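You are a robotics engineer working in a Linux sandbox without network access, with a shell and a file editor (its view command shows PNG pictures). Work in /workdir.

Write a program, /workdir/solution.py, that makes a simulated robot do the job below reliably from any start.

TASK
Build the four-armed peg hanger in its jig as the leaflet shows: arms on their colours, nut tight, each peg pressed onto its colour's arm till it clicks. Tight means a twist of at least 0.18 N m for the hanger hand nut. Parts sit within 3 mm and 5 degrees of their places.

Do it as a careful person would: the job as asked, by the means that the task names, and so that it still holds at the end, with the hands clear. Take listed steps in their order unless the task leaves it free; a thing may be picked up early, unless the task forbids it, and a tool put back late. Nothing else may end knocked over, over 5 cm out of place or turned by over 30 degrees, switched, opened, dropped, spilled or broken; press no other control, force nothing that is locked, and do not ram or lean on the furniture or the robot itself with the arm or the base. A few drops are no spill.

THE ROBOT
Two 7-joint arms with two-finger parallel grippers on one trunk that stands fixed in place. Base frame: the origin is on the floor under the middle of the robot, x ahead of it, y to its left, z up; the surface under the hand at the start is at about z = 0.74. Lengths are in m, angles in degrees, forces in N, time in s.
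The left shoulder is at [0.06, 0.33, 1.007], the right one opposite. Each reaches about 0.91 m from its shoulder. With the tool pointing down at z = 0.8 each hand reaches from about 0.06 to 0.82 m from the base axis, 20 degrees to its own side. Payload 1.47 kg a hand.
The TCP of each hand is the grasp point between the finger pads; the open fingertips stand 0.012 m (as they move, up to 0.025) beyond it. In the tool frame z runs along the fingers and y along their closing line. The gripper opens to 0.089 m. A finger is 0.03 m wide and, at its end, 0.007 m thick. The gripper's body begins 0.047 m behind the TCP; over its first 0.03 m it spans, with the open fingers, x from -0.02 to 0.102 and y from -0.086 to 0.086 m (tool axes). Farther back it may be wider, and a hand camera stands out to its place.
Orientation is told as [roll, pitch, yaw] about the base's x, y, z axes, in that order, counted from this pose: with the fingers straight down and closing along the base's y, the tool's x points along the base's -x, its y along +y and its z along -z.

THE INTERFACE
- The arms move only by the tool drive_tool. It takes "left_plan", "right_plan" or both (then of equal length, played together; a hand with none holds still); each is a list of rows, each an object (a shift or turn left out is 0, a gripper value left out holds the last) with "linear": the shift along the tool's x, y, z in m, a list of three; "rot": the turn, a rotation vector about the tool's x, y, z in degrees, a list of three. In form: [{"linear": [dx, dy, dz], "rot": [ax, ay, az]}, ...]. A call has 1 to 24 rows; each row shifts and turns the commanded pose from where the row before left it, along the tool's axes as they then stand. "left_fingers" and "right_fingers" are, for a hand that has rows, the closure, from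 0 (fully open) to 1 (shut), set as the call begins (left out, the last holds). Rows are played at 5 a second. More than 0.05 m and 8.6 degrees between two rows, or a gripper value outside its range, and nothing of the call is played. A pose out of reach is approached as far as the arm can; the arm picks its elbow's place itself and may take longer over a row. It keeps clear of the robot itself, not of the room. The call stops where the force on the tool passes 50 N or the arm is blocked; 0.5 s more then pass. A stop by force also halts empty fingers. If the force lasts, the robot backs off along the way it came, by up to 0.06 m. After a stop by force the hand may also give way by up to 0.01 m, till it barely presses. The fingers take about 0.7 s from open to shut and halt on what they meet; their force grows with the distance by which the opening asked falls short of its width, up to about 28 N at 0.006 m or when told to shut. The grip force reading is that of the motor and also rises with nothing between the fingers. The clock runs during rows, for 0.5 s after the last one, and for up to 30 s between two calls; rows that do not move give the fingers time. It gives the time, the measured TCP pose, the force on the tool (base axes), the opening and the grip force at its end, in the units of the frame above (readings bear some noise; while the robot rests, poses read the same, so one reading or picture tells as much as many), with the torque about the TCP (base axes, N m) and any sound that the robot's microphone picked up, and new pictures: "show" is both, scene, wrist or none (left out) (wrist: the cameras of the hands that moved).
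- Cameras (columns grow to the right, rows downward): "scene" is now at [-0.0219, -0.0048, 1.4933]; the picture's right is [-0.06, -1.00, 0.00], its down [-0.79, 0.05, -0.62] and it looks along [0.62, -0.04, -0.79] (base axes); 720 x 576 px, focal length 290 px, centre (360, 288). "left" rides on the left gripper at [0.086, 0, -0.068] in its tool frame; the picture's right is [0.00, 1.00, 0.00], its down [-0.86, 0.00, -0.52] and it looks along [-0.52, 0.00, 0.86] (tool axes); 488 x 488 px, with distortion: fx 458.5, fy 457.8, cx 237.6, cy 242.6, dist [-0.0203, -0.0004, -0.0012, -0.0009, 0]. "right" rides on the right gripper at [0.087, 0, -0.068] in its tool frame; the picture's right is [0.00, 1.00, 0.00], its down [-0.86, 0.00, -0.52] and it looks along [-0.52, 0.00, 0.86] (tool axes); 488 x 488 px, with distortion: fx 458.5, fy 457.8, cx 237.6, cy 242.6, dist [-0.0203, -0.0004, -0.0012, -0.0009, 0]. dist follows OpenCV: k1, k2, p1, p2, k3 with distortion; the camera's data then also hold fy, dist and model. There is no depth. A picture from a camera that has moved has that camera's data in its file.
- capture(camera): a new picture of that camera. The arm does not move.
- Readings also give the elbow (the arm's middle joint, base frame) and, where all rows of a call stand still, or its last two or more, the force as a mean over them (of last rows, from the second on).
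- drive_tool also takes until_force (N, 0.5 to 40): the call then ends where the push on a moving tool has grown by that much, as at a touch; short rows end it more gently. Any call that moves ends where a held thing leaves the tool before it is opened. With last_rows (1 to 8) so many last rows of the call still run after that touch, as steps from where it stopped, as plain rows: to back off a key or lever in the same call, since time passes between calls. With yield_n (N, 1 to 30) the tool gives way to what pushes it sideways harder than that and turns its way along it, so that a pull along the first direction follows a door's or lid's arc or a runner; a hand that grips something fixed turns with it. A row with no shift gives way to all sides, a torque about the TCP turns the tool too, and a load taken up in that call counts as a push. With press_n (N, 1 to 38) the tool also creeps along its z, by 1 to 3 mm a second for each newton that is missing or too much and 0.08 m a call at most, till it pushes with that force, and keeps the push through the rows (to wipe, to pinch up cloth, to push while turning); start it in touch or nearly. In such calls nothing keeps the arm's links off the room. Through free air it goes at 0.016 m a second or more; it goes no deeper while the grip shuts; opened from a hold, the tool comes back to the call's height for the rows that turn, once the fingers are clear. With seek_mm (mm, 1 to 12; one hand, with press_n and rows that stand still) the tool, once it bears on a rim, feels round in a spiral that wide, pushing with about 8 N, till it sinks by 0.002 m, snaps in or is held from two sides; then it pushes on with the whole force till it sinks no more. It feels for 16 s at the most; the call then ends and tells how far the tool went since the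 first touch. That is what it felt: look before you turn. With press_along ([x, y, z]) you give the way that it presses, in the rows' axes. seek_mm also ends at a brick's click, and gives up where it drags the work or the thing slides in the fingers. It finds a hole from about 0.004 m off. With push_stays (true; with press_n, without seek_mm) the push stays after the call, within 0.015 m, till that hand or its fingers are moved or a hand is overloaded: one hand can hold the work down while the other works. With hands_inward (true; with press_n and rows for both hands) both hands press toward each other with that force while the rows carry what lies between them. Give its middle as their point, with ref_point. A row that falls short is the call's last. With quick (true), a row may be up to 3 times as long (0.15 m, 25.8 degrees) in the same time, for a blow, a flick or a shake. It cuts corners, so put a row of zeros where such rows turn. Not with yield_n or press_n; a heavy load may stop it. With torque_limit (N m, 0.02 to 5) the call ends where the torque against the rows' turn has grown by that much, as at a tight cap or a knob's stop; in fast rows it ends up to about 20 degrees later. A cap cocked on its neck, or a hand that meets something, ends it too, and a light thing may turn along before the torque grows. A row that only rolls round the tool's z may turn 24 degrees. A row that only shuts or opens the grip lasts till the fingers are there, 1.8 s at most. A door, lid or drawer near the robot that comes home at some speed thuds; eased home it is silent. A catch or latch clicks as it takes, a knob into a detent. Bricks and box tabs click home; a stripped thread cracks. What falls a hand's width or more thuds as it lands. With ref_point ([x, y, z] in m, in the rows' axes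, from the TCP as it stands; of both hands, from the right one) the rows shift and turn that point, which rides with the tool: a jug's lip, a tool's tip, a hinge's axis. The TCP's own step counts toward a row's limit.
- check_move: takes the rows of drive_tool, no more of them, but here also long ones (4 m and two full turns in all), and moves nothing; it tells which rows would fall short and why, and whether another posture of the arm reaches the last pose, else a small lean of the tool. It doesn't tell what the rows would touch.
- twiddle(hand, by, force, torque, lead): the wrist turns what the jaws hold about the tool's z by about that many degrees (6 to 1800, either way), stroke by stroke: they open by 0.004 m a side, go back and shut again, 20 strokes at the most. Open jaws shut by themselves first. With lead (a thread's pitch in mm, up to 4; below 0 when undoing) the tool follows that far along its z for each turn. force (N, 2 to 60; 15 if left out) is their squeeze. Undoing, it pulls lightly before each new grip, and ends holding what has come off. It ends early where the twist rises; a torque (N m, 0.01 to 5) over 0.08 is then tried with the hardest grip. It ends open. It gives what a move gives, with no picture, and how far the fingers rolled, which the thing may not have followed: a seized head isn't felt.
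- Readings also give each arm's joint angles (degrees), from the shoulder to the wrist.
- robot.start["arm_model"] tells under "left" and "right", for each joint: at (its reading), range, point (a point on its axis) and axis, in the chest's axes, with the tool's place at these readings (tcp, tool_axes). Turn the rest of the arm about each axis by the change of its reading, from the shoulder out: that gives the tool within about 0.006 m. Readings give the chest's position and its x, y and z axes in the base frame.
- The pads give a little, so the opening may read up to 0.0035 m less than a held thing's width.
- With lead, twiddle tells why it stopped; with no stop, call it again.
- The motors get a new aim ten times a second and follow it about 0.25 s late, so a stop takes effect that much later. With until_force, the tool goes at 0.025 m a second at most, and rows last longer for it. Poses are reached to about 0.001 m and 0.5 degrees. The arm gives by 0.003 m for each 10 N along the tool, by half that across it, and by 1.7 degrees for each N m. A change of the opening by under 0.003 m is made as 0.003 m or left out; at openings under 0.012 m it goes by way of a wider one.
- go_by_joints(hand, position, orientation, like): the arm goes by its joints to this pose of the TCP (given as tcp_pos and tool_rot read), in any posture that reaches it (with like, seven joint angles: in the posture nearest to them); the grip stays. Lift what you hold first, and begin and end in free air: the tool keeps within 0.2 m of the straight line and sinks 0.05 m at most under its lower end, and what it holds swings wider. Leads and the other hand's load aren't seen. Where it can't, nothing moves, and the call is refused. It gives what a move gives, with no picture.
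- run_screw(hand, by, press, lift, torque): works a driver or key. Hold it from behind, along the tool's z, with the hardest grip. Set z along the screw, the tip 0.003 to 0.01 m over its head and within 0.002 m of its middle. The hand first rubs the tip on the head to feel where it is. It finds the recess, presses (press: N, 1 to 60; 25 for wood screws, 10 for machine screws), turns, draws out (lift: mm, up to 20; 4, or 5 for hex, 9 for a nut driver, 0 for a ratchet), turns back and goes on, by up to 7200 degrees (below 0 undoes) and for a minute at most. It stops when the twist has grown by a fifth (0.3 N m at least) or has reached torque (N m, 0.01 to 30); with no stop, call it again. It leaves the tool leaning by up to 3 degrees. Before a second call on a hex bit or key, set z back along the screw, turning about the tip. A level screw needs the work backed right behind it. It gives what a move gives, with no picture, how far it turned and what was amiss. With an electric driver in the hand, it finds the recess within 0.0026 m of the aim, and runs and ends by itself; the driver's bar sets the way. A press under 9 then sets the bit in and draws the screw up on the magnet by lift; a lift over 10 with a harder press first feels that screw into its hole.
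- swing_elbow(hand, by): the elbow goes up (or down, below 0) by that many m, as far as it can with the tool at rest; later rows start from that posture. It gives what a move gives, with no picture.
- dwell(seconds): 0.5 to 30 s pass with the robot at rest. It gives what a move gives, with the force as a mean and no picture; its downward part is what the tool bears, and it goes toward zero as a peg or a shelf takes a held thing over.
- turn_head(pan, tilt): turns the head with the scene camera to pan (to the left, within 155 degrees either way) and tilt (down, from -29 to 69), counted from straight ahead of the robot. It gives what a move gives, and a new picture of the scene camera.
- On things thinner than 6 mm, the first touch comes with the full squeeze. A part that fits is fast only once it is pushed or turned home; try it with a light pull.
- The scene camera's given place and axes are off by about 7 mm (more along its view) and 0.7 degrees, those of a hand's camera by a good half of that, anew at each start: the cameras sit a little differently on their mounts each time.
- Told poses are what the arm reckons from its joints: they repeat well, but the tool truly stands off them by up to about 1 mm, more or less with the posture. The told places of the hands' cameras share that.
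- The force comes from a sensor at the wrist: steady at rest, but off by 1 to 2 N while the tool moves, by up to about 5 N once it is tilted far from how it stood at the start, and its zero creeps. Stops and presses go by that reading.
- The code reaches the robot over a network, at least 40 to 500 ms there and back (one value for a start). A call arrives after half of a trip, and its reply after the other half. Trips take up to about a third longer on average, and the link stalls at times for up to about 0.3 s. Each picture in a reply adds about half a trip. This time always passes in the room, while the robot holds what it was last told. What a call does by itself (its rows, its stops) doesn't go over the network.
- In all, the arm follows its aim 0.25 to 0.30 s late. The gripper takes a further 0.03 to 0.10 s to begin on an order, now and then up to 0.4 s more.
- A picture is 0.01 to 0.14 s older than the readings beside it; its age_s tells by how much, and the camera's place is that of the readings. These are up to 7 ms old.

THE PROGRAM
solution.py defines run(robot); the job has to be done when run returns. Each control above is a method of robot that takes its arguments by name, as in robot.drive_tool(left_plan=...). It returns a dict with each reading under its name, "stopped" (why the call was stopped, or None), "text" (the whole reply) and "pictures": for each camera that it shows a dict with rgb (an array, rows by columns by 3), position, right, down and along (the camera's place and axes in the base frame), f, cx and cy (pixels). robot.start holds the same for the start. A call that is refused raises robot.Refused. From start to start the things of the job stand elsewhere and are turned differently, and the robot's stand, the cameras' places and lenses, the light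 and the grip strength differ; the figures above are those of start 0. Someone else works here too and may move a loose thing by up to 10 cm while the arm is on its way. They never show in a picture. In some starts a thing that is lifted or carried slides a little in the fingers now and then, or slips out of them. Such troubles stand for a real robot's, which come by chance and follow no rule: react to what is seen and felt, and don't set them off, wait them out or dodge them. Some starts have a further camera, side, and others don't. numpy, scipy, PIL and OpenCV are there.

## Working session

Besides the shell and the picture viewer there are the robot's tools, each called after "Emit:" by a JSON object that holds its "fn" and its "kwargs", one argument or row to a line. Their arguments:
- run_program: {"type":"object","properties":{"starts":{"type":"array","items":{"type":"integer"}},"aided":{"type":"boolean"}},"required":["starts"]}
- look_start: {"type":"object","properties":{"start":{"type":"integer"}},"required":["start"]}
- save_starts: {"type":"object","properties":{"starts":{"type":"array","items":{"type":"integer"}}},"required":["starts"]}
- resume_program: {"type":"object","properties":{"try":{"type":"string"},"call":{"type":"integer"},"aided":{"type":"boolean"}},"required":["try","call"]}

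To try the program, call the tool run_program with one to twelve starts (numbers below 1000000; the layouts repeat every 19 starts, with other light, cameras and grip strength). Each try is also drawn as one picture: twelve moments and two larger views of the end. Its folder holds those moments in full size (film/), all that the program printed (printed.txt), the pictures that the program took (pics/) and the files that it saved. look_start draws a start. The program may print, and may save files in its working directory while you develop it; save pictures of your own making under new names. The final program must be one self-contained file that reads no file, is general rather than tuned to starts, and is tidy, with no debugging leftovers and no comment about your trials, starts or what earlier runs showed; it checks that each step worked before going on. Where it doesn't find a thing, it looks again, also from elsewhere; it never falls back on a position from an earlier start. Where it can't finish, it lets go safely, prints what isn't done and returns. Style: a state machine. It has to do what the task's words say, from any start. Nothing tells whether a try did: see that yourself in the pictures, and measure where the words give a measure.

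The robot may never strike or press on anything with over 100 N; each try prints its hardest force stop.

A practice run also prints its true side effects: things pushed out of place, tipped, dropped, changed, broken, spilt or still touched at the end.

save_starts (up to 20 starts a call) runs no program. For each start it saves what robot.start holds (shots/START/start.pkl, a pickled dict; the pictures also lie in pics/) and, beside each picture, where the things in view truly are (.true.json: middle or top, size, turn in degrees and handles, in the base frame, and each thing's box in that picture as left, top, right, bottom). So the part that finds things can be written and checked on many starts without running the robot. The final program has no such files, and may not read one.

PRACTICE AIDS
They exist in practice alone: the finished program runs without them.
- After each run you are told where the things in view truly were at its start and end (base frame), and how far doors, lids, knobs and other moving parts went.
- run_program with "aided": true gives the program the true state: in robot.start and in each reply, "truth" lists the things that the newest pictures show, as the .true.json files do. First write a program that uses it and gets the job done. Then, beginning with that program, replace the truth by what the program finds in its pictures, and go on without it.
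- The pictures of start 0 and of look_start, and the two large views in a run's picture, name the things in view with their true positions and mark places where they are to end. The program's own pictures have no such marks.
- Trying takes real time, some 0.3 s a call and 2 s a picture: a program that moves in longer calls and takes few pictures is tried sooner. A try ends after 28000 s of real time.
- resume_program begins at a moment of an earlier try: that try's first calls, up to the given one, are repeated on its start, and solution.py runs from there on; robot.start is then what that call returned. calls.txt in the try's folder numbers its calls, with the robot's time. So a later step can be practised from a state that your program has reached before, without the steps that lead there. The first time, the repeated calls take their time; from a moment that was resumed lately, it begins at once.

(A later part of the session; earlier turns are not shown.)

View /workdir/runs/019_start64/film.png

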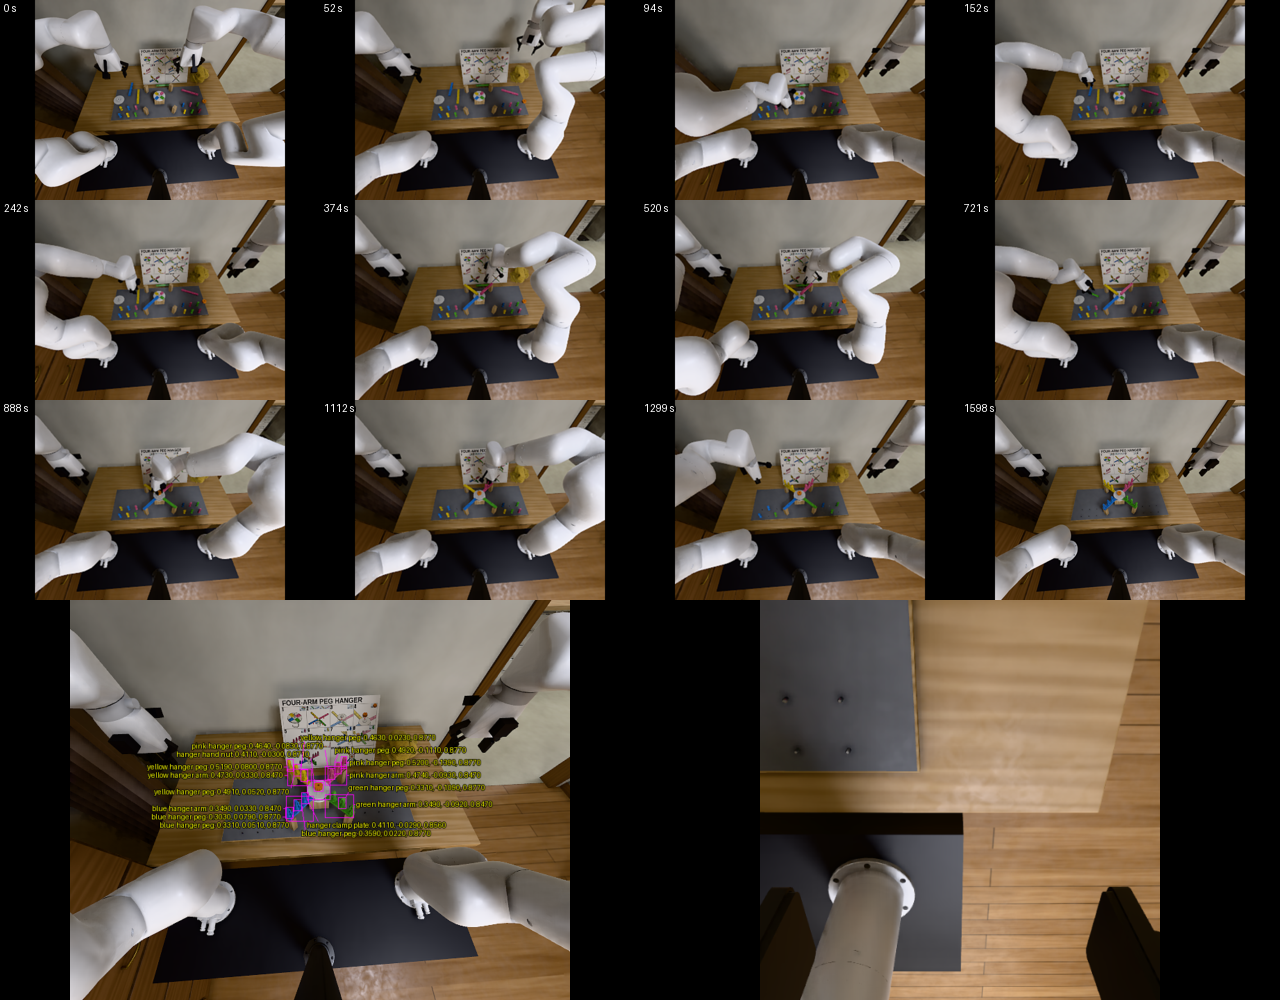

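```bash
cd /workdir && wc -l src/*.py dev/debug.py && cat src/a_geom.py src/b_vision.py
```

```text
   202 src/a_geom.py
   445 src/b_vision.py
   254 src/c_robot.py
   126 src/d_scene.py
   150 src/e_world.py
   223 src/f_plan.py
   585 src/g_job.py
   103 dev/debug.py
  2088 total
"""Build the four-armed peg hanger in its jig.

Both hand cameras are calibrated on the hub's coloured seats. From then on all
poses are 4 x 4 matrices in the jig's frame: the origin is the middle of the
hub's top, z is up and x points between the yellow and the pink seat. Parts are
found by colour, measured by fitting their outlines, and moved with grasps that
are checked for reach and clearance. A state machine (class Job) takes the
leaflet's steps in order and checks each one before it goes on.
"""
import itertools
from collections import Counter, namedtuple

import cv2
import numpy as np
from scipy import ndimage
from scipy.spatial import ConvexHull
from scipy.spatial.transform import Rotation

MM = 0.001


# ---------------------------------------------------------------- rigid motions

def frame(position=(0, 0, 0), rotation=np.eye(3)):
    pose = np.eye(4)
    pose[:3, :3], pose[:3, 3] = rotation, position
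    return pose


def shift(x=0.0, y=0.0, z=0.0):
    return frame((x, y, z))


def turn(axis, degrees):
    return frame(rotation=Rotation.from_euler(axis, degrees, degrees=True).as_matrix())


def nudge(step):
    """The motion for a shift (m) and a rotation vector (rad), six numbers."""
    return frame(step[:3], Rotation.from_rotvec(step[3:6]).as_matrix())


def step_between(first, second):
    """The six numbers that nudge first, in its own axes, to second."""
    change = inverse(first) @ second
    return np.r_[change[:3, 3], Rotation.from_matrix(change[:3, :3]).as_rotvec()]


def gap(first, second):
    """Distance (m) and angle (degrees) between two poses."""
    step = step_between(first, second)
    return np.linalg.norm(step[:3]), np.degrees(np.linalg.norm(step[3:]))


def inverse(pose):
    return np.linalg.inv(pose)


def apply(pose, points):
    """Points carried by a pose, or by each of a stack of poses."""
    return points @ np.swapaxes(pose[..., :3, :3], -1, -2) + pose[..., None, :3, 3]


def raised(pose, height):
    pose = pose.copy()
    pose[..., 2, 3] += height
    return pose


def unit(vector):
    return vector / (np.linalg.norm(vector, axis=-1, keepdims=True) + 1e-12)


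def dot(first, second):
    return (first * second).sum(-1)


def heading(pose):
    return np.degrees(np.arctan2(pose[1, 0], pose[0, 0]))


def level(pose, height):
    """A pose laid flat at a height."""
    return shift(*pose[:2, 3], height) @ turn('z', heading(pose))


def lean(pose):
    """Degrees between a pose's z and the vertical, upward."""
    return np.degrees(np.arccos(np.clip(pose[..., 2, 2], -1, 1)))


def swing(first, second):
    """Rotation vector of the shortest turn from one direction to another."""
    axis = np.cross(first, second)
    return unit(axis) * np.arctan2(np.linalg.norm(axis), dot(first, second))


def spread(shift_mm, turn_degrees):
    """Standard deviations of the six numbers of a step."""
    return np.r_[np.broadcast_to(shift_mm, 3) * MM, np.radians(np.broadcast_to(turn_degrees, 3))]


DOWN = turn('y', 180)       # the tool with its fingers straight down


# ---------------------------------------------------------------- shapes (mm)

def box(xs, ys, zs):
    return np.array(list(itertools.product(xs, ys, zs))) * MM


def lathe(profile, x=0.0, sides=20):
    """A convex round piece from (radius, height) pairs."""
    angles = np.arange(sides) * 2 * np.pi / sides
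    return np.array([(x + r * np.cos(a), r * np.sin(a), z) for r, z in profile for a in angles]) * MM


def slab(outline, half_width):
    """A convex outline in x and z, drawn out along y."""
    return np.array([(x, y, z) for x, z in outline for y in (-half_width, half_width)]) * MM


def surface_points(pieces, spacing):
    """Points all over convex pieces, about spacing apart."""
    points = []
    for piece in pieces:
        for a, b, c in piece[ConvexHull(piece).simplices]:
            count = int(2 * max(map(np.linalg.norm, (a - b, b - c, c - a))) / spacing) + 1
            i, j = np.triu_indices(count + 1)
            points.append(a + np.outer(i, b - c) / count + np.outer(j, c - a) / count)
    points = np.concatenate(points)
    _, kept = np.unique(np.round(points / spacing), axis=0, return_index=True)
    return np.concatenate([points[kept]] + [piece for piece in pieces if len(piece) <= 12])


class Shape:
    """A kind of part.

    pieces are convex, and so are the fewer blocks that enclose them; ribs may stand off them by roughness. entry
    is how far the part goes down over its pins or stud. postures are the ways to lie that a search tries, with
    the longest side along x; look_alikes are the turns that leave the outline nearly as it is. rims are the
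    holes as (x, z, radius, side of z that they face), marks the holes and studs as (x, z, side).
    """

    def __init__(self, name, pieces, blocks=(), height=0, entry=0, postures=(), look_alikes=(), rims=(), marks=(),
                 roughness=0.0):
        self.name, self.pieces, self.blocks, self.marks = name, pieces, blocks, marks
        self.roughness = roughness * MM
        self.rims = [(x * MM, z * MM, radius * MM, side) for x, z, radius, side in rims]
        self.middle, self.entry = np.array([0, 0, height / 2 * MM]), entry * MM
        self.postures = [turn('zxy', angles) for angles in postures]
        self.look_alikes = [np.eye(4)] + [frame(self.middle) @ turn(axis, 180) @ frame(-self.middle) for axis in look_alikes]
        self.cloud = surface_points(pieces, 4 * MM)
        self.skin = surface_points(pieces, 1.5 * MM)
        self.size = np.linalg.norm(self.cloud - self.middle, axis=1).max()


def mirrored(outline):
    return [slab(outline, 6), slab([(-x, z) for x, z in outline], 6)]


STUDS, HOLES = (-14.5, 25.5, 65.5), (-66.5, -51.5)      # along an arm, from its middle
BAR = box((-74.5, 74.5), (-9, 9), (0, 10))
ARM = Shape('arm', [BAR] + [lathe([(2.5, 10), (2.5, 15), (1.3, 17)], x, 10) for x in STUDS], [BAR], 10, 9.5,
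            [(0, roll, 0) for roll in (0, 45, 90, 135)], 'xyz',
            [(x, z, 3.25, side) for x in HOLES for z, side in ((10, 1), (0, -1))],
            [(x, z, side) for x in HOLES for z, side in ((10, 1), (0, -1))] + [(x, 12, 1) for x in STUDS])
PLATE = Shape('clamp plate', [lathe([(44, 0), (44, 4)], sides=48), lathe([(14, 4), (14, 14)])],
              [lathe([(44.5, 0), (44.5, 4)]), lathe([(14.5, 4), (14.5, 14)], sides=12)], 4, 20,
              [(0, 0, 0), (0, 18, 0), (0, -18, 0), (0, 0, 18), (0, 0, -18)], 'x', [(0, 14, 4.5, 1), (0, 0, 4.5, -1)])
NUT = Shape('nut', [lathe([(15.9, 0), (16.7, 1.5), (16.7, 14.5), (15.9, 16)], sides=24)],
            [lathe([(17.5, 0), (17.5, 16)], sides=12)], 16, 6,
            [(0, 0, 0), (0, 45, 0), (0, -45, 0), (0, 0, 45), (0, 0, -45), (0, 90, 0), (0, 0, 90)], '',
            [(0, 16, 4, 1), (0, 0, 4, -1)], roughness=0.5)
PEG = Shape('peg', [lathe([(6, 0), (6, 8), (2.2, 12)], sides=16), lathe([(2.2, 12), (2.2, 31)], sides=8)]
            + mirrored([(13.3, 12), (10.5, 12), (0.3, 32), (6.2, 31)])
            + mirrored([(0.3, 32), (6.2, 31), (7, 42), (2.8, 42)])
            + mirrored([(2.8, 42), (7, 42), (3.3, 56), (0.2, 56), (0.2, 53)]),
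            [slab([(side * x, z) for x, z in ((6, 0), (13.3, 12), (7, 42), (3.3, 56)) for side in (1, -1)], 6)], 56, 7,
            [(yaw, 0, pitch) for pitch in (90, -90) for yaw in (0, 45, 90, 135)])

SEATS = {'yellow': 45, 'blue': 135, 'green': -135, 'pink': -45}     # directions from the hub's middle
PEG_ORDER = ('pink', 'yellow', 'blue', 'green')
ARM_RADIUS = 88.5 * MM              # from the hub's middle to a seated arm's middle
HUB_PLAY = 0.95                     # how many degrees the hub turns either way in the jig
ARM_TOP, PLATE_TOP = 10 * MM, 24 * MM
BOARD_Z, TABLE_Z = -86 * MM, -100 * MM
BOARD = box((-150, 150), (-380, 380), (-100, -86))
POST_BLOCKS = [apply(turn('z', angle), box((138, 162), (-14, 14), (-86, 0))) for angle in SEATS.values()]
POSTS = Shape('posts', POST_BLOCKS, POST_BLOCKS)
HUB = Shape('hub', [lathe([(45.8, -7), (45.8, 0)], sides=48)], [lathe([(46.3, -7), (46.3, 0)])])
CENTRE = [*HUB.pieces, lathe([(4, 0), (4, 30)], sides=8), box((-29, 29), (-40, 40), (-86, -6))]
HUB_PINS = [apply(turn('z', angle), lathe([(2.8, 0), (2.8, 9.5)], x, 8)) for angle in SEATS.values() for x in (22, 37)]
RACK = [shift(x * MM, side * y * MM, BOARD_Z) for x in (-62, -120) for y in (185, 243, 301) for side in (1, -1)]
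RACK_PINS = [apply(pose, lathe([(2.5, 0), (2.5, 8)], sides=8)) for pose in RACK]
SEARCH_FROM, SEARCH_TO = (-0.3, -0.56), (0.36, 0.56)
LEAFLET_WIDTH, LEAFLET_HEIGHT, LEAFLET_SLOPE = 0.43, 0.275, 1.8
HUB_ABOVE_FLOOR = 0.74 - TABLE_Z    # roughly; the cameras measure it


def arm_seat(colour):
    return turn('z', SEATS[colour]) @ shift(ARM_RADIUS)


# ---------------------------------------------------------------- pictures

OPPONENT = {'yellow': (0.3, 0.7, -1), 'blue': (-0.8, -0.2, 1), 'green': (-0.5, 1, -0.5), 'pink': (0.6, -1, 0.4),
            'orange': (1, -0.9, -0.1), 'wood': (1, 0, -1), 'white': (0, 0.2, 0.8), 'dark': (-0.33, -0.34, -0.33)}


class Picture:
    """A hand camera's picture, placed in the jig's frame, with its pixels sorted by colour."""

    def __init__(self, data, hand):
        self.hand, self.opening = hand, hand.opening
        axes = np.array([data['right'], data['down'], data['along']]).T
        self.told = frame(data['position'], Rotation.from_matrix(axes).as_matrix())
        self.told_tool = hand.told()
        self.focal = np.array([data['f'], data.get('fy', data['f'])])
        self.centre = np.array([data['cx'], data['cy']])
        self.distortion = np.array(data.get('dist', np.zeros(5)), float)
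        self.raw = data['rgb']
        self.size = np.array(self.raw.shape[1::-1])
        self.develop()

    def develop(self):
        """Balance the white and find the place and the colours, by the hand's present calibration."""
        self.camera = inverse(self.hand.jig) @ self.told @ self.hand.mount
        self.tool = inverse(self.hand.jig) @ self.told @ inverse(self.hand.told_mount)
        self.to_camera = inverse(self.camera)
        self.rgb = cv2.GaussianBlur(self.raw.astype(np.float32), (0, 0), 0.7) * self.hand.white_gain.astype(np.float32)
        hue, saturation, value = cv2.split(cv2.cvtColor(self.rgb, cv2.COLOR_RGB2HSV))
        chroma = saturation * value
        off_wood = hue - (29.5 + 11.5 * saturation)
        self.masks = {
            'yellow': (off_wood > 6.5) & (hue < 68) & (saturation > 0.25) & (chroma > 38),
            'blue': (hue > 185) & (hue < 235) & (saturation > 0.24) & (chroma > 12) & (chroma > 62 - 110 * saturation),
            'green': (hue > 72) & (hue < 155) & (saturation > 0.18) & (chroma > 14),
            'pink': ((hue > 305) | (hue < 8)) & (saturation > 0.2) & (chroma > 16),
            'orange': (off_wood < np.where(saturation > 0.5, -4.5, -11)) & (hue > 10) & (saturation > 0.27) & (chroma > 35),
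            'wood': (abs(off_wood) < 6) & (saturation > 0.28) & (chroma > 22)}
        self.paleness = np.where(saturation < 0.2, value, 0)

    def project(self, points, to_camera=None):
        inside = apply(self.to_camera if to_camera is None else to_camera, points)
        depth = np.maximum(inside[..., 2], 5 * MM)
        x, y = np.clip(inside[..., 0] / depth, -2.5, 2.5), np.clip(inside[..., 1] / depth, -2.5, 2.5)
        k1, k2, p1, p2, k3 = self.distortion
        square = np.minimum(x * x + y * y, 1.0)
        gain = 1 + square * (k1 + square * (k2 + square * k3))
        bent = np.stack([x * gain + 2 * p1 * x * y + p2 * (square + 2 * x * x),
                         y * gain + 2 * p2 * x * y + p1 * (square + 2 * y * y)], -1)
        return bent * self.focal + self.centre

    def rays(self, pixels):
        matrix = np.array([[self.focal[0], 0, self.centre[0]], [0, self.focal[1], self.centre[1]], [0, 0, 1]])
        flat = cv2.undistortPoints(np.reshape(pixels, (-1, 1, 2)).astype(float), matrix, self.distortion)[:, 0]
        return unit(np.c_[flat, np.ones(len(flat))]) @ self.camera[:3, :3].T

    def on_level(self, pixels, height):
        rays = self.rays(pixels)
        return self.camera[:3, 3] + rays * ((height - self.camera[2, 3]) / np.minimum(rays[:, 2], -0.05))[:, None]

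    def shows(self, pixels, border=3):
        return ((pixels >= border) & (pixels <= self.size - 1 - border)).all(-1)

    def at(self, image, pixels):
        """An image's values at the nearest pixels."""
        column, row = np.moveaxis(np.clip(np.rint(pixels), 0, self.size - 1).astype(int), -1, 0)
        return image[row, column]

    def edges(self, colour, pixels, normals, reach):
        """Along each outward normal, how far off the colour's edge lies (pixels), and whether there is one."""
        steps = np.arange(-reach - 4, reach + 4.25, 0.5)
        lines = (pixels[:, None] + normals[:, None] * steps[:, None]).astype(np.float32)
        signal = cv2.remap(self.rgb, lines, None, cv2.INTER_LINEAR) @ np.float32(OPPONENT[colour])
        fall = (signal[:, :-4] - signal[:, 4:])[:, 2:-2]
        places = steps[4:-4]
        if colour in self.masks:
            member = self.at(self.masks[colour], lines).astype(np.float32)
            member = ndimage.uniform_filter1d(member, 4, axis=1)
            evidence, least = member[:, 1:-7] - member[:, 7:-1], 0.45
        else:
            evidence, least = fall / np.maximum(abs(signal).max(1, keepdims=True), 20), 0.12
        evidence = evidence * (abs(places) <= reach + 0.5)
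        best = np.argmax(evidence * (1 - 0.3 * abs(places) / reach), 1)
        weight = np.clip(fall, 0, None) * (abs(places - places[best, None]) <= 2)
        weight = np.clip(weight - 0.5 * weight.max(1, keepdims=True), 0, None)
        found = (evidence.max(1) > least) & (weight.max(1) > 2)
        return weight @ places / (weight.sum(1) + 1e-9), found


Edges = namedtuple('Edges', 'picture points targets normals')      # model points and where they are seen


def misfit(edges, to_camera):
    return dot(edges.picture.project(edges.points, to_camera) - edges.targets, edges.normals)


def solve(errors, start, prior, scale, rounds=3):
    """Robust Gauss-Newton on pixel errors; prior holds the standard deviations of the unknowns about zero."""
    unknowns = start.copy()
    for _ in range(rounds):
        base = errors(unknowns)
        slope = np.stack([errors(unknowns + 1e-5 * axis) - base for axis in np.eye(len(start))], 1) / 1e-5
        weighted = slope.T / (1 + (base / scale) ** 2) ** 2
        unknowns -= np.linalg.solve(weighted @ slope + np.diag(prior ** -2.0), weighted @ base + unknowns / prior ** 2)
    return unknowns


# ---------------------------------------------------------------- the hub and the cameras' calibration

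def seat_marks(colour):
    """Points on the edges of a coloured seat, and the outward directions there."""
< truncated lines 325-390 >
...se (20, 4, 1):
            unknowns = solve(errors, unknowns, np.r_[spread(5, 0.6), spread((20, 20, 0.01), (0.05, 0.05, 5))], scale)
        hand.mount, hand.jig = nudge(unknowns[:6]), level(before @ nudge(unknowns[6:]), before[2, 3])
        for picture in pictures:
            picture.develop()
    return np.median(abs(errors(unknowns))) < 0.8


def white_gain(pictures):
    """The gains that make the bare parts of the hub grey."""
    bare = np.concatenate([apply(turn('z', angle), box((28, 32, 36), (-4, 0, 4), [0])) for angle in (0, 90, 180, 270)])
    white = np.concatenate([picture.at(picture.raw, picture.project(bare)) for picture in pictures]) + 1.0
    return np.median(white.mean(1, keepdims=True) / white, 0)


# ---------------------------------------------------------------- measuring a part

Model = namedtuple('Model', 'shape colour pose others')     # others: what may hide it, as (colour, piece)
Fit = namedtuple('Fit', 'pose support count')       # support: the share of the outline that is seen where it should be


def covered(picture, pieces):
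    """The pixels that convex pieces take up."""
    mask = np.zeros(picture.raw.shape[:2], np.uint8)
    for piece in pieces:
        if apply(picture.to_camera, piece)[:, 2].min() > 5 * MM:
            cv2.fillConvexPoly(mask, cv2.convexHull(np.rint(picture.project(piece) * 16).astype(np.int32)), 1, shift=4)
    return mask


def outline(picture, shape, pose, spacing=4.0):
    """Points of a shape that lie on its outline in a picture, and the outward normals in the picture."""
    to_camera, points, normals = picture.to_camera @ pose, [], []
    for piece in shape.pieces:
        pixels = picture.project(piece, to_camera)
        ring = cv2.convexHull(pixels.astype(np.float32), returnPoints=False)[:, 0]
        sides = pixels[np.roll(ring, -1)] - pixels[ring]
        reached = np.r_[0, np.cumsum(np.linalg.norm(sides, axis=1))]
        stations = np.arange(spacing / 2, reached[-1], max(spacing, reached[-1] / 250))
        side = np.searchsorted(reached, stations) - 1
        share = ((stations - reached[side]) / np.diff(reached)[side])[:, None]
        points.append(piece[ring[side]] * (1 - share) + piece[np.roll(ring, -1)[side]] * share)
        normals.append(unit(sides[side, ::-1] * (1, -1)))
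    points, normals = np.concatenate(points), np.concatenate(normals)
    own = covered(picture, [apply(pose, piece) for piece in shape.pieces])
    pixels = picture.project(points, to_camera)
    outer = (picture.at(own, pixels + 2 * normals) == 0) & (picture.at(own, pixels + 4 * normals) == 0)
    return points[outer], normals[outer]


def rims(picture, shape, pose):
    """Points on the rims of the holes that face the camera, and the normals that lead out of the holes."""
    to_camera, points, normals = picture.to_camera @ pose, [np.zeros((0, 3))], [np.zeros((0, 2))]
    ring = lathe([(1 / MM, 0)], sides=14)
    for x, z, radius, side in shape.rims:
        if side * unit(inverse(to_camera)[:3, 3] - (x, 0, z))[2] > 0.45:
            points.append((x, 0, z) + radius * ring)
            pixels = picture.project(points[-1], to_camera)
            across = unit(np.roll(pixels, 1, 0) - np.roll(pixels, -1, 0))[:, ::-1] * (1, -1)
            normals.append(across * np.sign(dot(across, pixels - pixels.mean(0)))[:, None])
    return np.concatenate(points), np.concatenate(normals)


def hidden(eye, points, planes, behind):
    """Which lines of sight to points pass through a convex piece before them or, with behind, anywhere."""
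    start = (planes[:, :3] @ eye + planes[:, 3])[:, None]
    rate = planes[:, :3] @ (points - eye).T
    crossing = -start / np.where(abs(rate) < 1e-12, 1e-12, rate)
    enters = np.where(rate < 0, crossing, 0).max(0)
    leaves = np.where(rate >= 0, crossing, np.inf).min(0)
    return (enters < leaves) & (behind | (enters < 1 - 3 * MM / np.linalg.norm(points - eye, axis=1)))


def screens(picture, shape, colour, pose, others):
    """What may hide a part or blend with it: the fingers and the other (colour, piece) pairs near the line of sight."""
    eye, found = picture.camera[:3, 3], []
    middle = apply(pose, shape.middle[None])[0] - eye
    fingers = [(None, apply(picture.tool, piece)) for piece in finger_pieces(picture.opening) + knuckle_pieces(picture.opening)]
    for tint, piece in fingers + others:
        centre = piece.mean(0)
        size = np.linalg.norm(piece - centre, axis=1).max()
        widths = np.arcsin(np.minimum(1, [(shape.size + 15 * MM) / np.linalg.norm(middle), size / np.linalg.norm(centre - eye)]))
        if dot(unit(middle), unit(centre - eye)) > np.cos(widths.sum()):
            planes = np.unique(ConvexHull(piece).equations.round(6), axis=0) - (0, 0, 0, 0.7 * MM)
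            found.append((planes, tint == colour))
    return found


def part_edges(picture, shape, colour, pose, blinds, reach):
    """The edges of a part that are found near where they should be, and how many were looked for."""
    found, sought = [], 0
    for signal, (points, normals) in ((colour, outline(picture, shape, pose)), ('dark', rims(picture, shape, pose))):
        placed = apply(pose, points)
        pixels = picture.project(placed)
        usable = picture.shows(pixels, 6)
        for planes, blends in blinds:
            usable &= ~hidden(picture.camera[:3, 3], placed, planes, blends and signal != 'dark')
        points, pixels, normals = points[usable], pixels[usable], normals[usable]
        if len(points) and (signal != 'dark' or reach < 5):
            offsets, good = picture.edges(signal, pixels, normals, reach)
            found.append((points[good], (pixels + normals * offsets[:, None])[good], normals[good]))
            sought += len(points)
    return (Edges(picture, *map(np.concatenate, zip(*found))) if found else None), sought


def register(models, axes, doubt, pictures, reaches=(10, 6, 3, 2)):
    """Fit models to pictures as one rigid body, whose pose is about axes, with errors of about doubt in those axes.

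    The arm's reckoning errs a little with its posture, so each of several pictures may see the body a little aside.
    """
    def bodies(unknowns):
        body = axes @ nudge(unknowns[:6])
        return [frame(picture.camera[:3, :2] @ aside) @ body for picture, aside in zip(pictures, unknowns[6:].reshape(-1, 2))]

    def errors(unknowns):
        seen = bodies(unknowns)
        return np.concatenate([misfit(edges, edges.picture.to_camera @ seen[index] @ place) for edges, index, place in sightings])

    views = [(index, model, inverse(axes) @ model.pose, screens(picture, *model))
             for index, picture in enumerate(pictures) for model in models]
    prior = np.r_[doubt / 2, np.full(2 * len(pictures), 0.2 * MM if len(pictures) > 1 else 1e-6)]
    best = np.zeros(len(prior))
    slack = max(model.shape.roughness * picture.focal[0] / gap(picture.camera, model.pose)[0]
                for picture in pictures for model in models)
    for reach in np.add(reaches, round(slack)):
        seen = bodies(best)
        found = [(*part_edges(pictures[index], model.shape, model.colour, seen[index] @ place, blinds, reach), index, place)
                 for index, model, place, blinds in views]
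        sightings = [(edges, index, place) for edges, _, index, place in found if edges and len(edges.points)]
        if not sightings:
            return Fit(axes, 0.0, 0)
        best = solve(errors, best, prior, reach / 2.5)
    count = int((abs(errors(best)) < 1.2 + slack).sum())
    return Fit(axes @ nudge(best[:6]), count / sum(sought for _, sought, *_ in found), count)


def measure(shape, colour, guess, doubt, pictures, others, reaches=(10, 6, 3, 2), axes=None):
    """Fit a part's outline to pictures, from a guess whose errors, in its own or the given axes, are about doubt."""
    axes = guess if axes is None else axes
    fit = register([Model(shape, colour, guess, others)], axes, doubt, pictures, reaches)
    return fit._replace(pose=fit.pose @ inverse(axes) @ guess)


def likeness(shape, pose, pictures):
    """How well the holes and studs that a pose lets see stand out from the smooth faces."""
    score = 0.0
    for picture in pictures:
        eye = apply(inverse(pose), picture.camera[None, :3, 3])[0]
        for x, z, side in shape.marks:
            patch = lathe([(radius, z) for radius in (1, 2, 3, 4)], x, 12)
            pixels = picture.project(apply(pose, patch))
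            if side * unit(eye - (x * MM, 0, z * MM))[2] > 0.3 and picture.shows(pixels).all():
                brightness = picture.at(picture.rgb, pixels).max(1) + 1
                uneven = brightness - patch @ np.linalg.lstsq(patch + (0, 0, MM), brightness, rcond=None)[0]
                score += np.clip(uneven.std() / brightness.mean() / 0.035 - 1, -1, 1)
    return score


# ---------------------------------------------------------------- finding a part

def unexplained(picture, colour, others):
    """The pixels of a colour that no known thing accounts for, and the pixels behind which something may hide."""
    fingers = [apply(picture.tool, piece) for piece in finger_pieces(picture.opening) + knuckle_pieces(picture.opening)]
    grow = np.ones((7, 7), np.uint8)
    alike = cv2.dilate(covered(picture, [piece for tint, piece in others if tint in (colour, 'any')]), grow)
    blind = cv2.dilate(covered(picture, fingers + [piece for _, piece in others]), grow)
    mask = white_discs(picture) if colour == 'white' else picture.masks[colour].astype(np.uint8)
    mask = cv2.morphologyEx(mask & ~alike, cv2.MORPH_OPEN, np.ones((3, 3), np.uint8))
    return cv2.morphologyEx(mask, cv2.MORPH_CLOSE, np.ones((5, 5), np.uint8)), blind


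def white_discs(picture):
    """Pale patches about the plate's size that stand out from their surroundings at some brightness."""
    discs = np.zeros(picture.paleness.shape, np.uint8)
    for brightness in np.geomspace(60, 205, 14):
        pale = cv2.morphologyEx((picture.paleness > brightness).astype(np.uint8), cv2.MORPH_OPEN, np.ones((3, 3), np.uint8))
        for contour in cv2.findContours(pale, cv2.RETR_EXTERNAL, cv2.CHAIN_APPROX_SIMPLE)[0]:
            if cv2.contourArea(contour) > 400:
                flat = np.float32(picture.on_level(contour[:, 0], BOARD_Z)[:, :2])
                radius = cv2.minEnclosingCircle(flat)[1]
                if 33 * MM < radius < 62 * MM and cv2.contourArea(flat) > 0.4 * np.pi * radius ** 2:
                    disc = cv2.fillConvexPoly(np.zeros_like(discs), cv2.convexHull(contour), 1)
                    if np.median(picture.paleness[disc > 0]) > 1.2 * brightness:
                        discs |= disc
    return discs


def carve(points, views):
    """For each point, how many views show the colour there; 0 where a view shows something else."""
    votes = np.zeros(len(points), int)
    alive = np.arange(len(points))
    for picture, mask, blind in views:
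        pixels = picture.project(points[alive])
        inside = picture.shows(pixels, 0)
        hit = inside & (picture.at(mask, pixels) > 0)
        votes[alive[hit]] += 1
        near = picture.at(cv2.dilate(mask, np.ones((5, 5), np.uint8)) | blind, pixels) > 0
        votes[alive[inside & ~near]] = 0
        alive = alive[near | ~inside]
    return votes


def clumps(points, votes, spacing):
    """The groups of neighbouring points with votes, the best seen first."""
    points, votes = points[votes > 0], votes[votes > 0]
    if not len(points):
        return []
    cells = np.floor((points - points.min(0)) / (2.5 * spacing)).astype(int)
    grid = np.zeros(cells.max(0) + 1, bool)
    grid[tuple(cells.T)] = True
    labels = ndimage.label(grid, np.ones((3, 3, 3)))[0][tuple(cells.T)]
    weights = np.bincount(labels, votes ** 2)
    return [points[labels == label] for label in np.argsort(-weights) if (labels == label).sum() >= 12]


def guesses(shape, clump):
    """Rough poses in which a part may fill a clump of points."""
    middle = clump.mean(0)
    longest = np.linalg.svd((clump - middle) * (1, 1, 0.5), full_matrices=False)[2][0]
    for along in (unit(longest * (1, 1, 0)), np.eye(3)[2]) if shape is PEG else (longest,):
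        across = unit(np.cross((1e-3, 0, 1), along))
        extent = np.percentile((clump - middle) @ along, (0.5, 99.5))
        slack = shape.size - np.ptp(extent) / 2
        for offset in (0, -slack, slack) if shape is ARM and abs(slack) > 6 * MM else (0,):
            place = frame(middle + (extent.mean() + offset) * along, np.c_[along, across, np.cross(along, across)])
            yield from (place @ posture @ frame(-shape.middle) for posture in shape.postures)


def recognise(shape, colour, clump, pictures, others):
    """The pose of a part that fills a clump of points, out of all the ways in which it may lie."""
    fits = [measure(shape, colour, guess, spread(8, 25), pictures, others, (14, 9, 5, 2)) for guess in guesses(shape, clump)]
    fits.sort(key=lambda fit: -fit.support * fit.count)
    twins = [measure(shape, colour, fit.pose @ flip, spread(4, 10), pictures, others, (5, 3, 2))
             for fit in fits[:2] for flip in shape.look_alikes]
    most = max(fit.count for fit in twins) + 1
    return max(twins, key=lambda fit: fit.support + fit.count / most + 0.04 * likeness(shape, fit.pose, pictures))


def leaflet_points(foot, low, high):
    """Points over a leaflet that leans back from the y axis of foot, between two values of y."""
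    x, y = (grid.ravel() for grid in np.meshgrid(np.arange(-2 * MM, 0.3, 1.4 * MM), np.arange(low, high, 1.4 * MM)))
    return apply(foot, np.c_[x, y, TABLE_Z + np.minimum((x + 4 * MM) * LEAFLET_SLOPE, LEAFLET_HEIGHT)])


def find_leaflet(pictures):
    """Points over the leaflet and its stand, from the line where its paper meets the table; or None."""
    points = []
    for picture in pictures:
        paper = cv2.morphologyEx((picture.paleness > 75).astype(np.uint8), cv2.MORPH_OPEN, np.ones((3, 3), np.uint8))
        border = (cv2.dilate(picture.masks['wood'].astype(np.uint8), np.ones((5, 5), np.uint8)) & paper) > 0
        if border.any():
            points.append(picture.on_level(np.argwhere(border)[:, ::-1], TABLE_Z))
    points = np.concatenate(points + [np.zeros((0, 3))])
    points = points[(points[:, 0] > 0.15) & (points[:, 0] < 0.42) & (abs(points[:, 1]) < 0.4)]
    best = 0, None, None
    for angle in np.arange(-25, 25.1, 0.5):
        depth, width = apply(turn('z', -angle), points)[:, :2].T
        counts, steps = np.histogram(depth, np.arange(0.1, 0.5, 2 * MM))
        counts = np.convolve(counts, (1, 1, 1), 'same')
        if counts.max() > best[0]:
            foot = steps[counts.argmax()] + MM
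            best = counts.max(), turn('z', angle) @ shift(foot), width[abs(depth - foot) < 3 * MM]
    count, place, widths = best
    if count < 300:
        return None
    low, high = np.percentile(widths, (0.5, 99.5))
    unseen = max(0.0, LEAFLET_WIDTH - (high - low)) + 10 * MM
    return leaflet_points(place, low - unseen, high + unseen)
```

```bash
cd /workdir && cat src/f_plan.py
```

```text
# ---------------------------------------------------------------- choosing grasps

APPROACH = 45 * MM      # the last stretch to a part, along the fingers
SPARE_OPENING, RELEASE_OPENING = 14 * MM, 9 * MM        # more than a part's width
DARING = 20             # the cost of a grasp whose fingers may brush something
SLIP_STEPS, SLIP_OPENING = 3, 6 * MM        # how a part that is laid down is let go
PUSH_GAP = 2 * MM       # between the fingers and a part that they are about to push

# Ways to reach round a part, as room gets scarce: the spare opening, the margin that is given up, and the cost.
REACHES = [(SPARE_OPENING, 0, 0), (9 * MM, 0, 1), (5 * MM, 0, 4), (5 * MM, 2 * MM, DARING)]

# pose is the tool in the held part's frame; askew tells that the jaws hold it by two edges, not by two faces;
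# opening is that with which the part is approached
Grasp = namedtuple('Grasp', 'pose width cost askew opening', defaults=[FULL_OPENING])
Option = namedtuple('Option', 'cost hand grasp')


def grasps_at(axes, centre, depth, width, cost, pitches, askew=False):
    """Grasps from the z side of axes, closing along their y, with the fingertips depth (mm) beyond centre (mm)."""
    found = []
    for flip, pitch in itertools.product((0, 180), pitches):
        tool = turn('y', pitch) @ turn('z', flip) @ DOWN @ shift(z=depth(abs(np.radians(pitch))) * MM - fingertip(width * MM))
        found.append(Grasp(shift(*np.multiply(centre, MM)) @ axes @ tool, width * MM, cost + (pitch / 35) ** 2, askew))
    return found


def above(height):
    """The depth that keeps the fingertips' corners no more than height (mm) under the centre, whatever the pitch."""
    return lambda pitch: (height - 15 * np.sin(pitch)) / np.cos(pitch)


def arm_grasps():
    """Grasps from all round an arm. Those from its sides keep between the studs."""
    found = []
    for roll in range(-180, 180, 10):
        axes, skew = turn('x', roll), abs((roll + 45) % 90 - 45)
        width, across = np.ptp(BAR @ axes[:3, 1]) / MM, abs(axes[1, 1]) > 0.8
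        places = [(x, (x / 35) ** 2) for x in (0, -15, 15, -30, 30, -45, 45, -58, 58)] if across else \
            [(-36, 1), (-50, 2), (5.5, 2), (45.5, 3)]
        depths = [(3.2, 0)] if roll % 180 == 0 else [(5, 0), (1, 1), (-2, 3)] if skew == 0 else [(5, 0), (3, 1), (1.5, 3)]
        for (x, cost), (depth, extra) in itertools.product(places, depths):
            found += grasps_at(axes, (x, 0, 5), above(depth), width, cost + extra + 2 * (skew > 0),
                               (0, 14, -14, 26, -26), skew > 0)
    return found


def round_grasps(centre, depths, width, pitches):
    return [grasp for yaw in range(0, 180, 15) for depth, cost in depths
            for grasp in grasps_at(turn('z', yaw), centre, depth, width, cost, pitches)]


GRASPS = {
    ARM: arm_grasps(),
    PLATE: round_grasps((0, 0, 9), [(above(3.4), 0)], 28, (0, 12, -12)),
    NUT: round_grasps((0, 0, 8), [(above(5), 0), (above(1), 1)], 31, (0, 15, -15, 30, -30))
    + round_grasps((0, 0, 8), [(lambda pitch: 4, 1), (lambda pitch: 0, 2), (lambda pitch: -2, 4)], 31,
                   (30, -30, 45, -45, 60, -60, 75, -75)),
    PEG: grasps_at(np.eye(4), (0, 0, 42), lambda pitch: 11, 12, 0, (0, 12, -12, 22, -22, 30, -30, 37, -37, 46, -46))
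    + grasps_at(turn('z', 90), (0, 0, 42), above(4.5), 14, 4, (42, -42, 54, -54))}

# How a part may be let go on the board: its tilt about x then, the tilt at which it comes to rest, and the cost.
LAYINGS = {
    ARM: [(0, 0, 0)] + [(side * tilt, side * rest, cost) for side in (1, -1) for tilt, rest, cost in (
        (22, 0, 1), (40, 0, 2), (50, 0, 4), (90, 90, 15), (102, 90, 16), (137, 137, 30))],
    PLATE: [(0, 0, 0), (20, 0, 3)],
    NUT: [(0, 0, 0), (20, 0, 3), (40, 0, 5)],
    PEG: [(0, 0, 0), (90, 90, 20), (-90, -90, 20)]}
DROPS = [(2 * MM, 0), (6 * MM, 5), (15 * MM, 40)]       # from how high, where the gripper is in the way, and the cost


def rolled(grasp, opening):
    """An askew grasp on an arm, after the jaws have rolled the arm as far as their opening shows."""
    for roll in sorted(range(-60, 61), key=abs):
        pose = frame(ARM.middle) @ turn('x', roll) @ frame(-ARM.middle) @ grasp.pose
        if np.ptp(BAR @ pose[:3, 1]) < opening + 0.6 * MM:
            return grasp._replace(pose=pose, width=opening)
    return grasp


def backed(poses, distance=APPROACH):
    return poses @ shift(z=-distance)


def slipped(poses, steps):
    """Tool poses after steps that open the fingers by SLIP_OPENING each, and slide the lower one out level."""
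    poses, rise = poses.copy(), poses[..., 2:3, 1]
    poses[..., :3, 3] += steps * np.concatenate([-10 * MM * rise * poses[..., :2, 1], SLIP_OPENING / 2 * abs(rise)], -1)
    return poses


def effort(hand, poses):
    """The cost of holding the tool in poses."""
    tilt = 180 - lean(poses)
    return hand.strain(poses) + np.where(tilt < 52, (tilt / 30) ** 2, np.inf)


def access(hand, poses, openings, relief, risk=0.0):
    """The cost of working at poses: within reach, free at the openings, and at the last one on the way in."""
    costs = effort(hand, poses) + hand.strain(backed(poses)) / 4
    for opening, distance in [(each, 0.0) for each in openings] + [(openings[-1], share * APPROACH) for share in (0.3, 1)]:
        left = np.flatnonzero(costs < np.inf)
        costs[left[Gripper(opening).room(relief, backed(poses[left], distance), -risk) < 0]] = np.inf
    left = np.flatnonzero(costs < np.inf)
    costs[left[Gripper(openings[-1]).room(relief, poses[left], 4 * MM) < 0]] += 1.5
    return costs


def pick_options(hands, part, relief, way=(0, 0, 0)):
    """Every grasp with which a hand can take a part where it lies, or some way from there, the cheapest first."""
    options, alike = [], {}
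    for grasp in GRASPS[part.shape]:
        alike.setdefault(round(grasp.width, 3), []).append(grasp)
    for hand, (width, grasps) in itertools.product(hands, alike.items()):
        poses = frame(way) @ part.pose @ np.array([grasp.pose for grasp in grasps])
        left = np.flatnonzero(effort(hand, poses) < np.inf)
        for spare, risk, extra in REACHES:
            costs = access(hand, poses[left], (width, width + spare), relief, risk) + extra + hand.parked / 2
            options += [Option(cost + grasps[index].cost, hand, grasps[index]._replace(opening=width + spare))
                        for cost, index in zip(costs, left) if cost < np.inf]
            left = left[costs == np.inf]
    return sorted(options, key=lambda option: option.cost)


def pushes(part, axes):
    """Poses from which shut fingers push a part's top along the y of axes, and their costs."""
    points = apply(inverse(axes) @ part.pose, part.shape.skin)
    points = points[abs(points[:, 0]) < 12 * MM]
    poses, costs = [], []
    for depth, roll, pitch, flip in itertools.product((7, 5, 3.5), (0, 8, 16, 24, 32), (0, 14, -14, 26, -26), (0, 180)):
        height = points[:, 2].max() - depth * MM
        tool = turn('yx', (pitch, roll)) @ turn('z', flip) @ DOWN
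        tips = apply(tool, box((-15, 15), (-7, 7), [fingertip(0) / MM]))
        front = tips[np.argsort(tips[:, 1])[2:]]
        behind = points[points[:, 2] > height - MM, 1].min() - PUSH_GAP - front[:, 1].max()
        poses.append(axes @ shift(-front[:, 0].mean(), behind, height - front[:, 2].min()) @ tool)
        costs.append(7 - depth + abs(pitch) / 14)
    return np.array(poses), np.array(costs)


def best_shove(hands, part, relief):
    """How to push a part to where the most grasps reach it: the hand, where it starts as a grasp, and the way; or None."""
    best, most = None, 0
    for angle in (0, 90, 180, 270):
        axes = shift(*apply(part.pose, part.shape.middle[None])[0, :2]) @ turn('z', heading(part.pose) + angle)
        poses, costs = pushes(part, axes)
        for distance in np.array([6, 10, 16, 26]) * MM:
            way = axes[:3, 1] * distance
            if relief.room(frame(way) @ part.pose, part.shape.cloud, 2 * MM) < -3 * MM:
                break
            ends = frame(way + PUSH_GAP * unit(way)) @ poses
            totals = np.array([costs + access(hand, poses, [0], relief) + access(hand, ends, [0], relief) for hand in hands])
            count = totals.min() < np.inf and sum(option.cost < DARING for option in pick_options(hands, part, relief, way))
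            if count > most:
                side, index = np.unravel_index(totals.argmin(), totals.shape)
                best, most = (hands[side], Grasp(inverse(part.pose) @ poses[index], 0, 0, False, 0), way), count
    return best


def is_square(grasp):
    """Whether a grasp holds a peg from above by its flat sides."""
    return lean(grasp.pose) > 130 and abs(grasp.pose[1, 1]) > 0.9


def best_seat(hand, part, grasp, seats, relief):
    """The cost and the pose of the best of the seats for a part in a grasp."""
    if grasp.askew or part.shape is NUT and lean(grasp.pose) < 176 or part.shape is PEG and not is_square(grasp):
        return np.inf, None
    costs = access(hand, seats @ grasp.pose, (grasp.width, grasp.width + RELEASE_OPENING), relief)
    return costs.min(), seats[costs.argmin()]


def direct_option(part, options, seats, relief):
    """The option that takes a part to a seat most easily, with the whole cost; or None."""
    best = None
    for option in options:
        if best and option.cost >= best.cost:
            break
        cost = option.cost + best_seat(option.hand, part, option.grasp, seats, relief)[0]
        if cost < (best.cost if best else np.inf):
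            best = option._replace(cost=cost)
    return best


def stopovers(hands, part, seats, relief):
    """Poses in which a part may be let go on a free spot of the board, and the cost of going on from each."""
    shape = part.shape
    onward = [(hand, np.array([grasp.pose for grasp in GRASPS[shape] if grasp.cost < 2
                               and best_seat(hand, part, grasp, seats, relief)[0] < np.inf])) for hand in hands]
    spots = np.array([shift(x, y, BOARD_Z) @ turn('z', yaw) for x in np.arange(-0.12, 0.12, 0.03)
                      for y in np.arange(-0.33, 0.34, 0.03) for yaw in range(0, 360, 30)])
    poses, costs = [], []
    for tilt, rest, cost in LAYINGS[shape]:
        let_go, rested = (raised(tilted, -apply(tilted, shape.cloud)[:, 2].min())
                          for tilted in (turn('x', angle) @ frame(-shape.middle) for angle in (tilt, rest)))
        placed = apply(spots @ rested, shape.cloud[::4])
        on_board = ((placed[..., :2] > BOARD[0, :2] + 12 * MM) & (placed[..., :2] < BOARD[-1, :2] - 12 * MM)).all((1, 2))
        free = spots[on_board & (relief.under(placed, 26 * MM).max(1) < BOARD_Z + MM)]
        further = np.full(len(free), 12.0)
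        for hand, tools in onward if rest == 0 and len(free) else ():
            if len(tools):
                further = np.minimum(further, effort(hand, (free @ rested)[:, None] @ tools).min(1))
        cramped = relief.under(apply(free, shape.middle[None])[:, 0], 76 * MM) > -40 * MM
        poses.append(free @ let_go)
        costs.append(cost + further + 3 * cramped)
    return np.concatenate(poses), np.concatenate(costs)


def best_stopover(hand, grasp, poses, costs, relief):
    """The cost and the pose of the best of the stopovers for a part in a grasp."""
    ranks = costs + effort(hand, poses @ grasp.pose)
    order = np.argsort(ranks)[:np.isfinite(ranks).sum()]
    order = order[np.unique(np.geomspace(1, len(order), 150).astype(int)) - 1] if len(order) else order
    best = np.inf, None
    for drop, extra in DROPS:
        if len(order) and ranks.min() + extra < best[0]:
            places = raised(poses[order], drop)
            tools = places @ grasp.pose
            totals = (costs[order] + extra + access(hand, tools, (grasp.width, grasp.width + 4 * MM), relief) / 2
                      + access(hand, slipped(tools, SLIP_STEPS), [grasp.width + SLIP_STEPS * SLIP_OPENING], relief) / 2)
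            best = min(best, (totals.min(), places[totals.argmin()]), key=lambda each: each[0])
    return best
```

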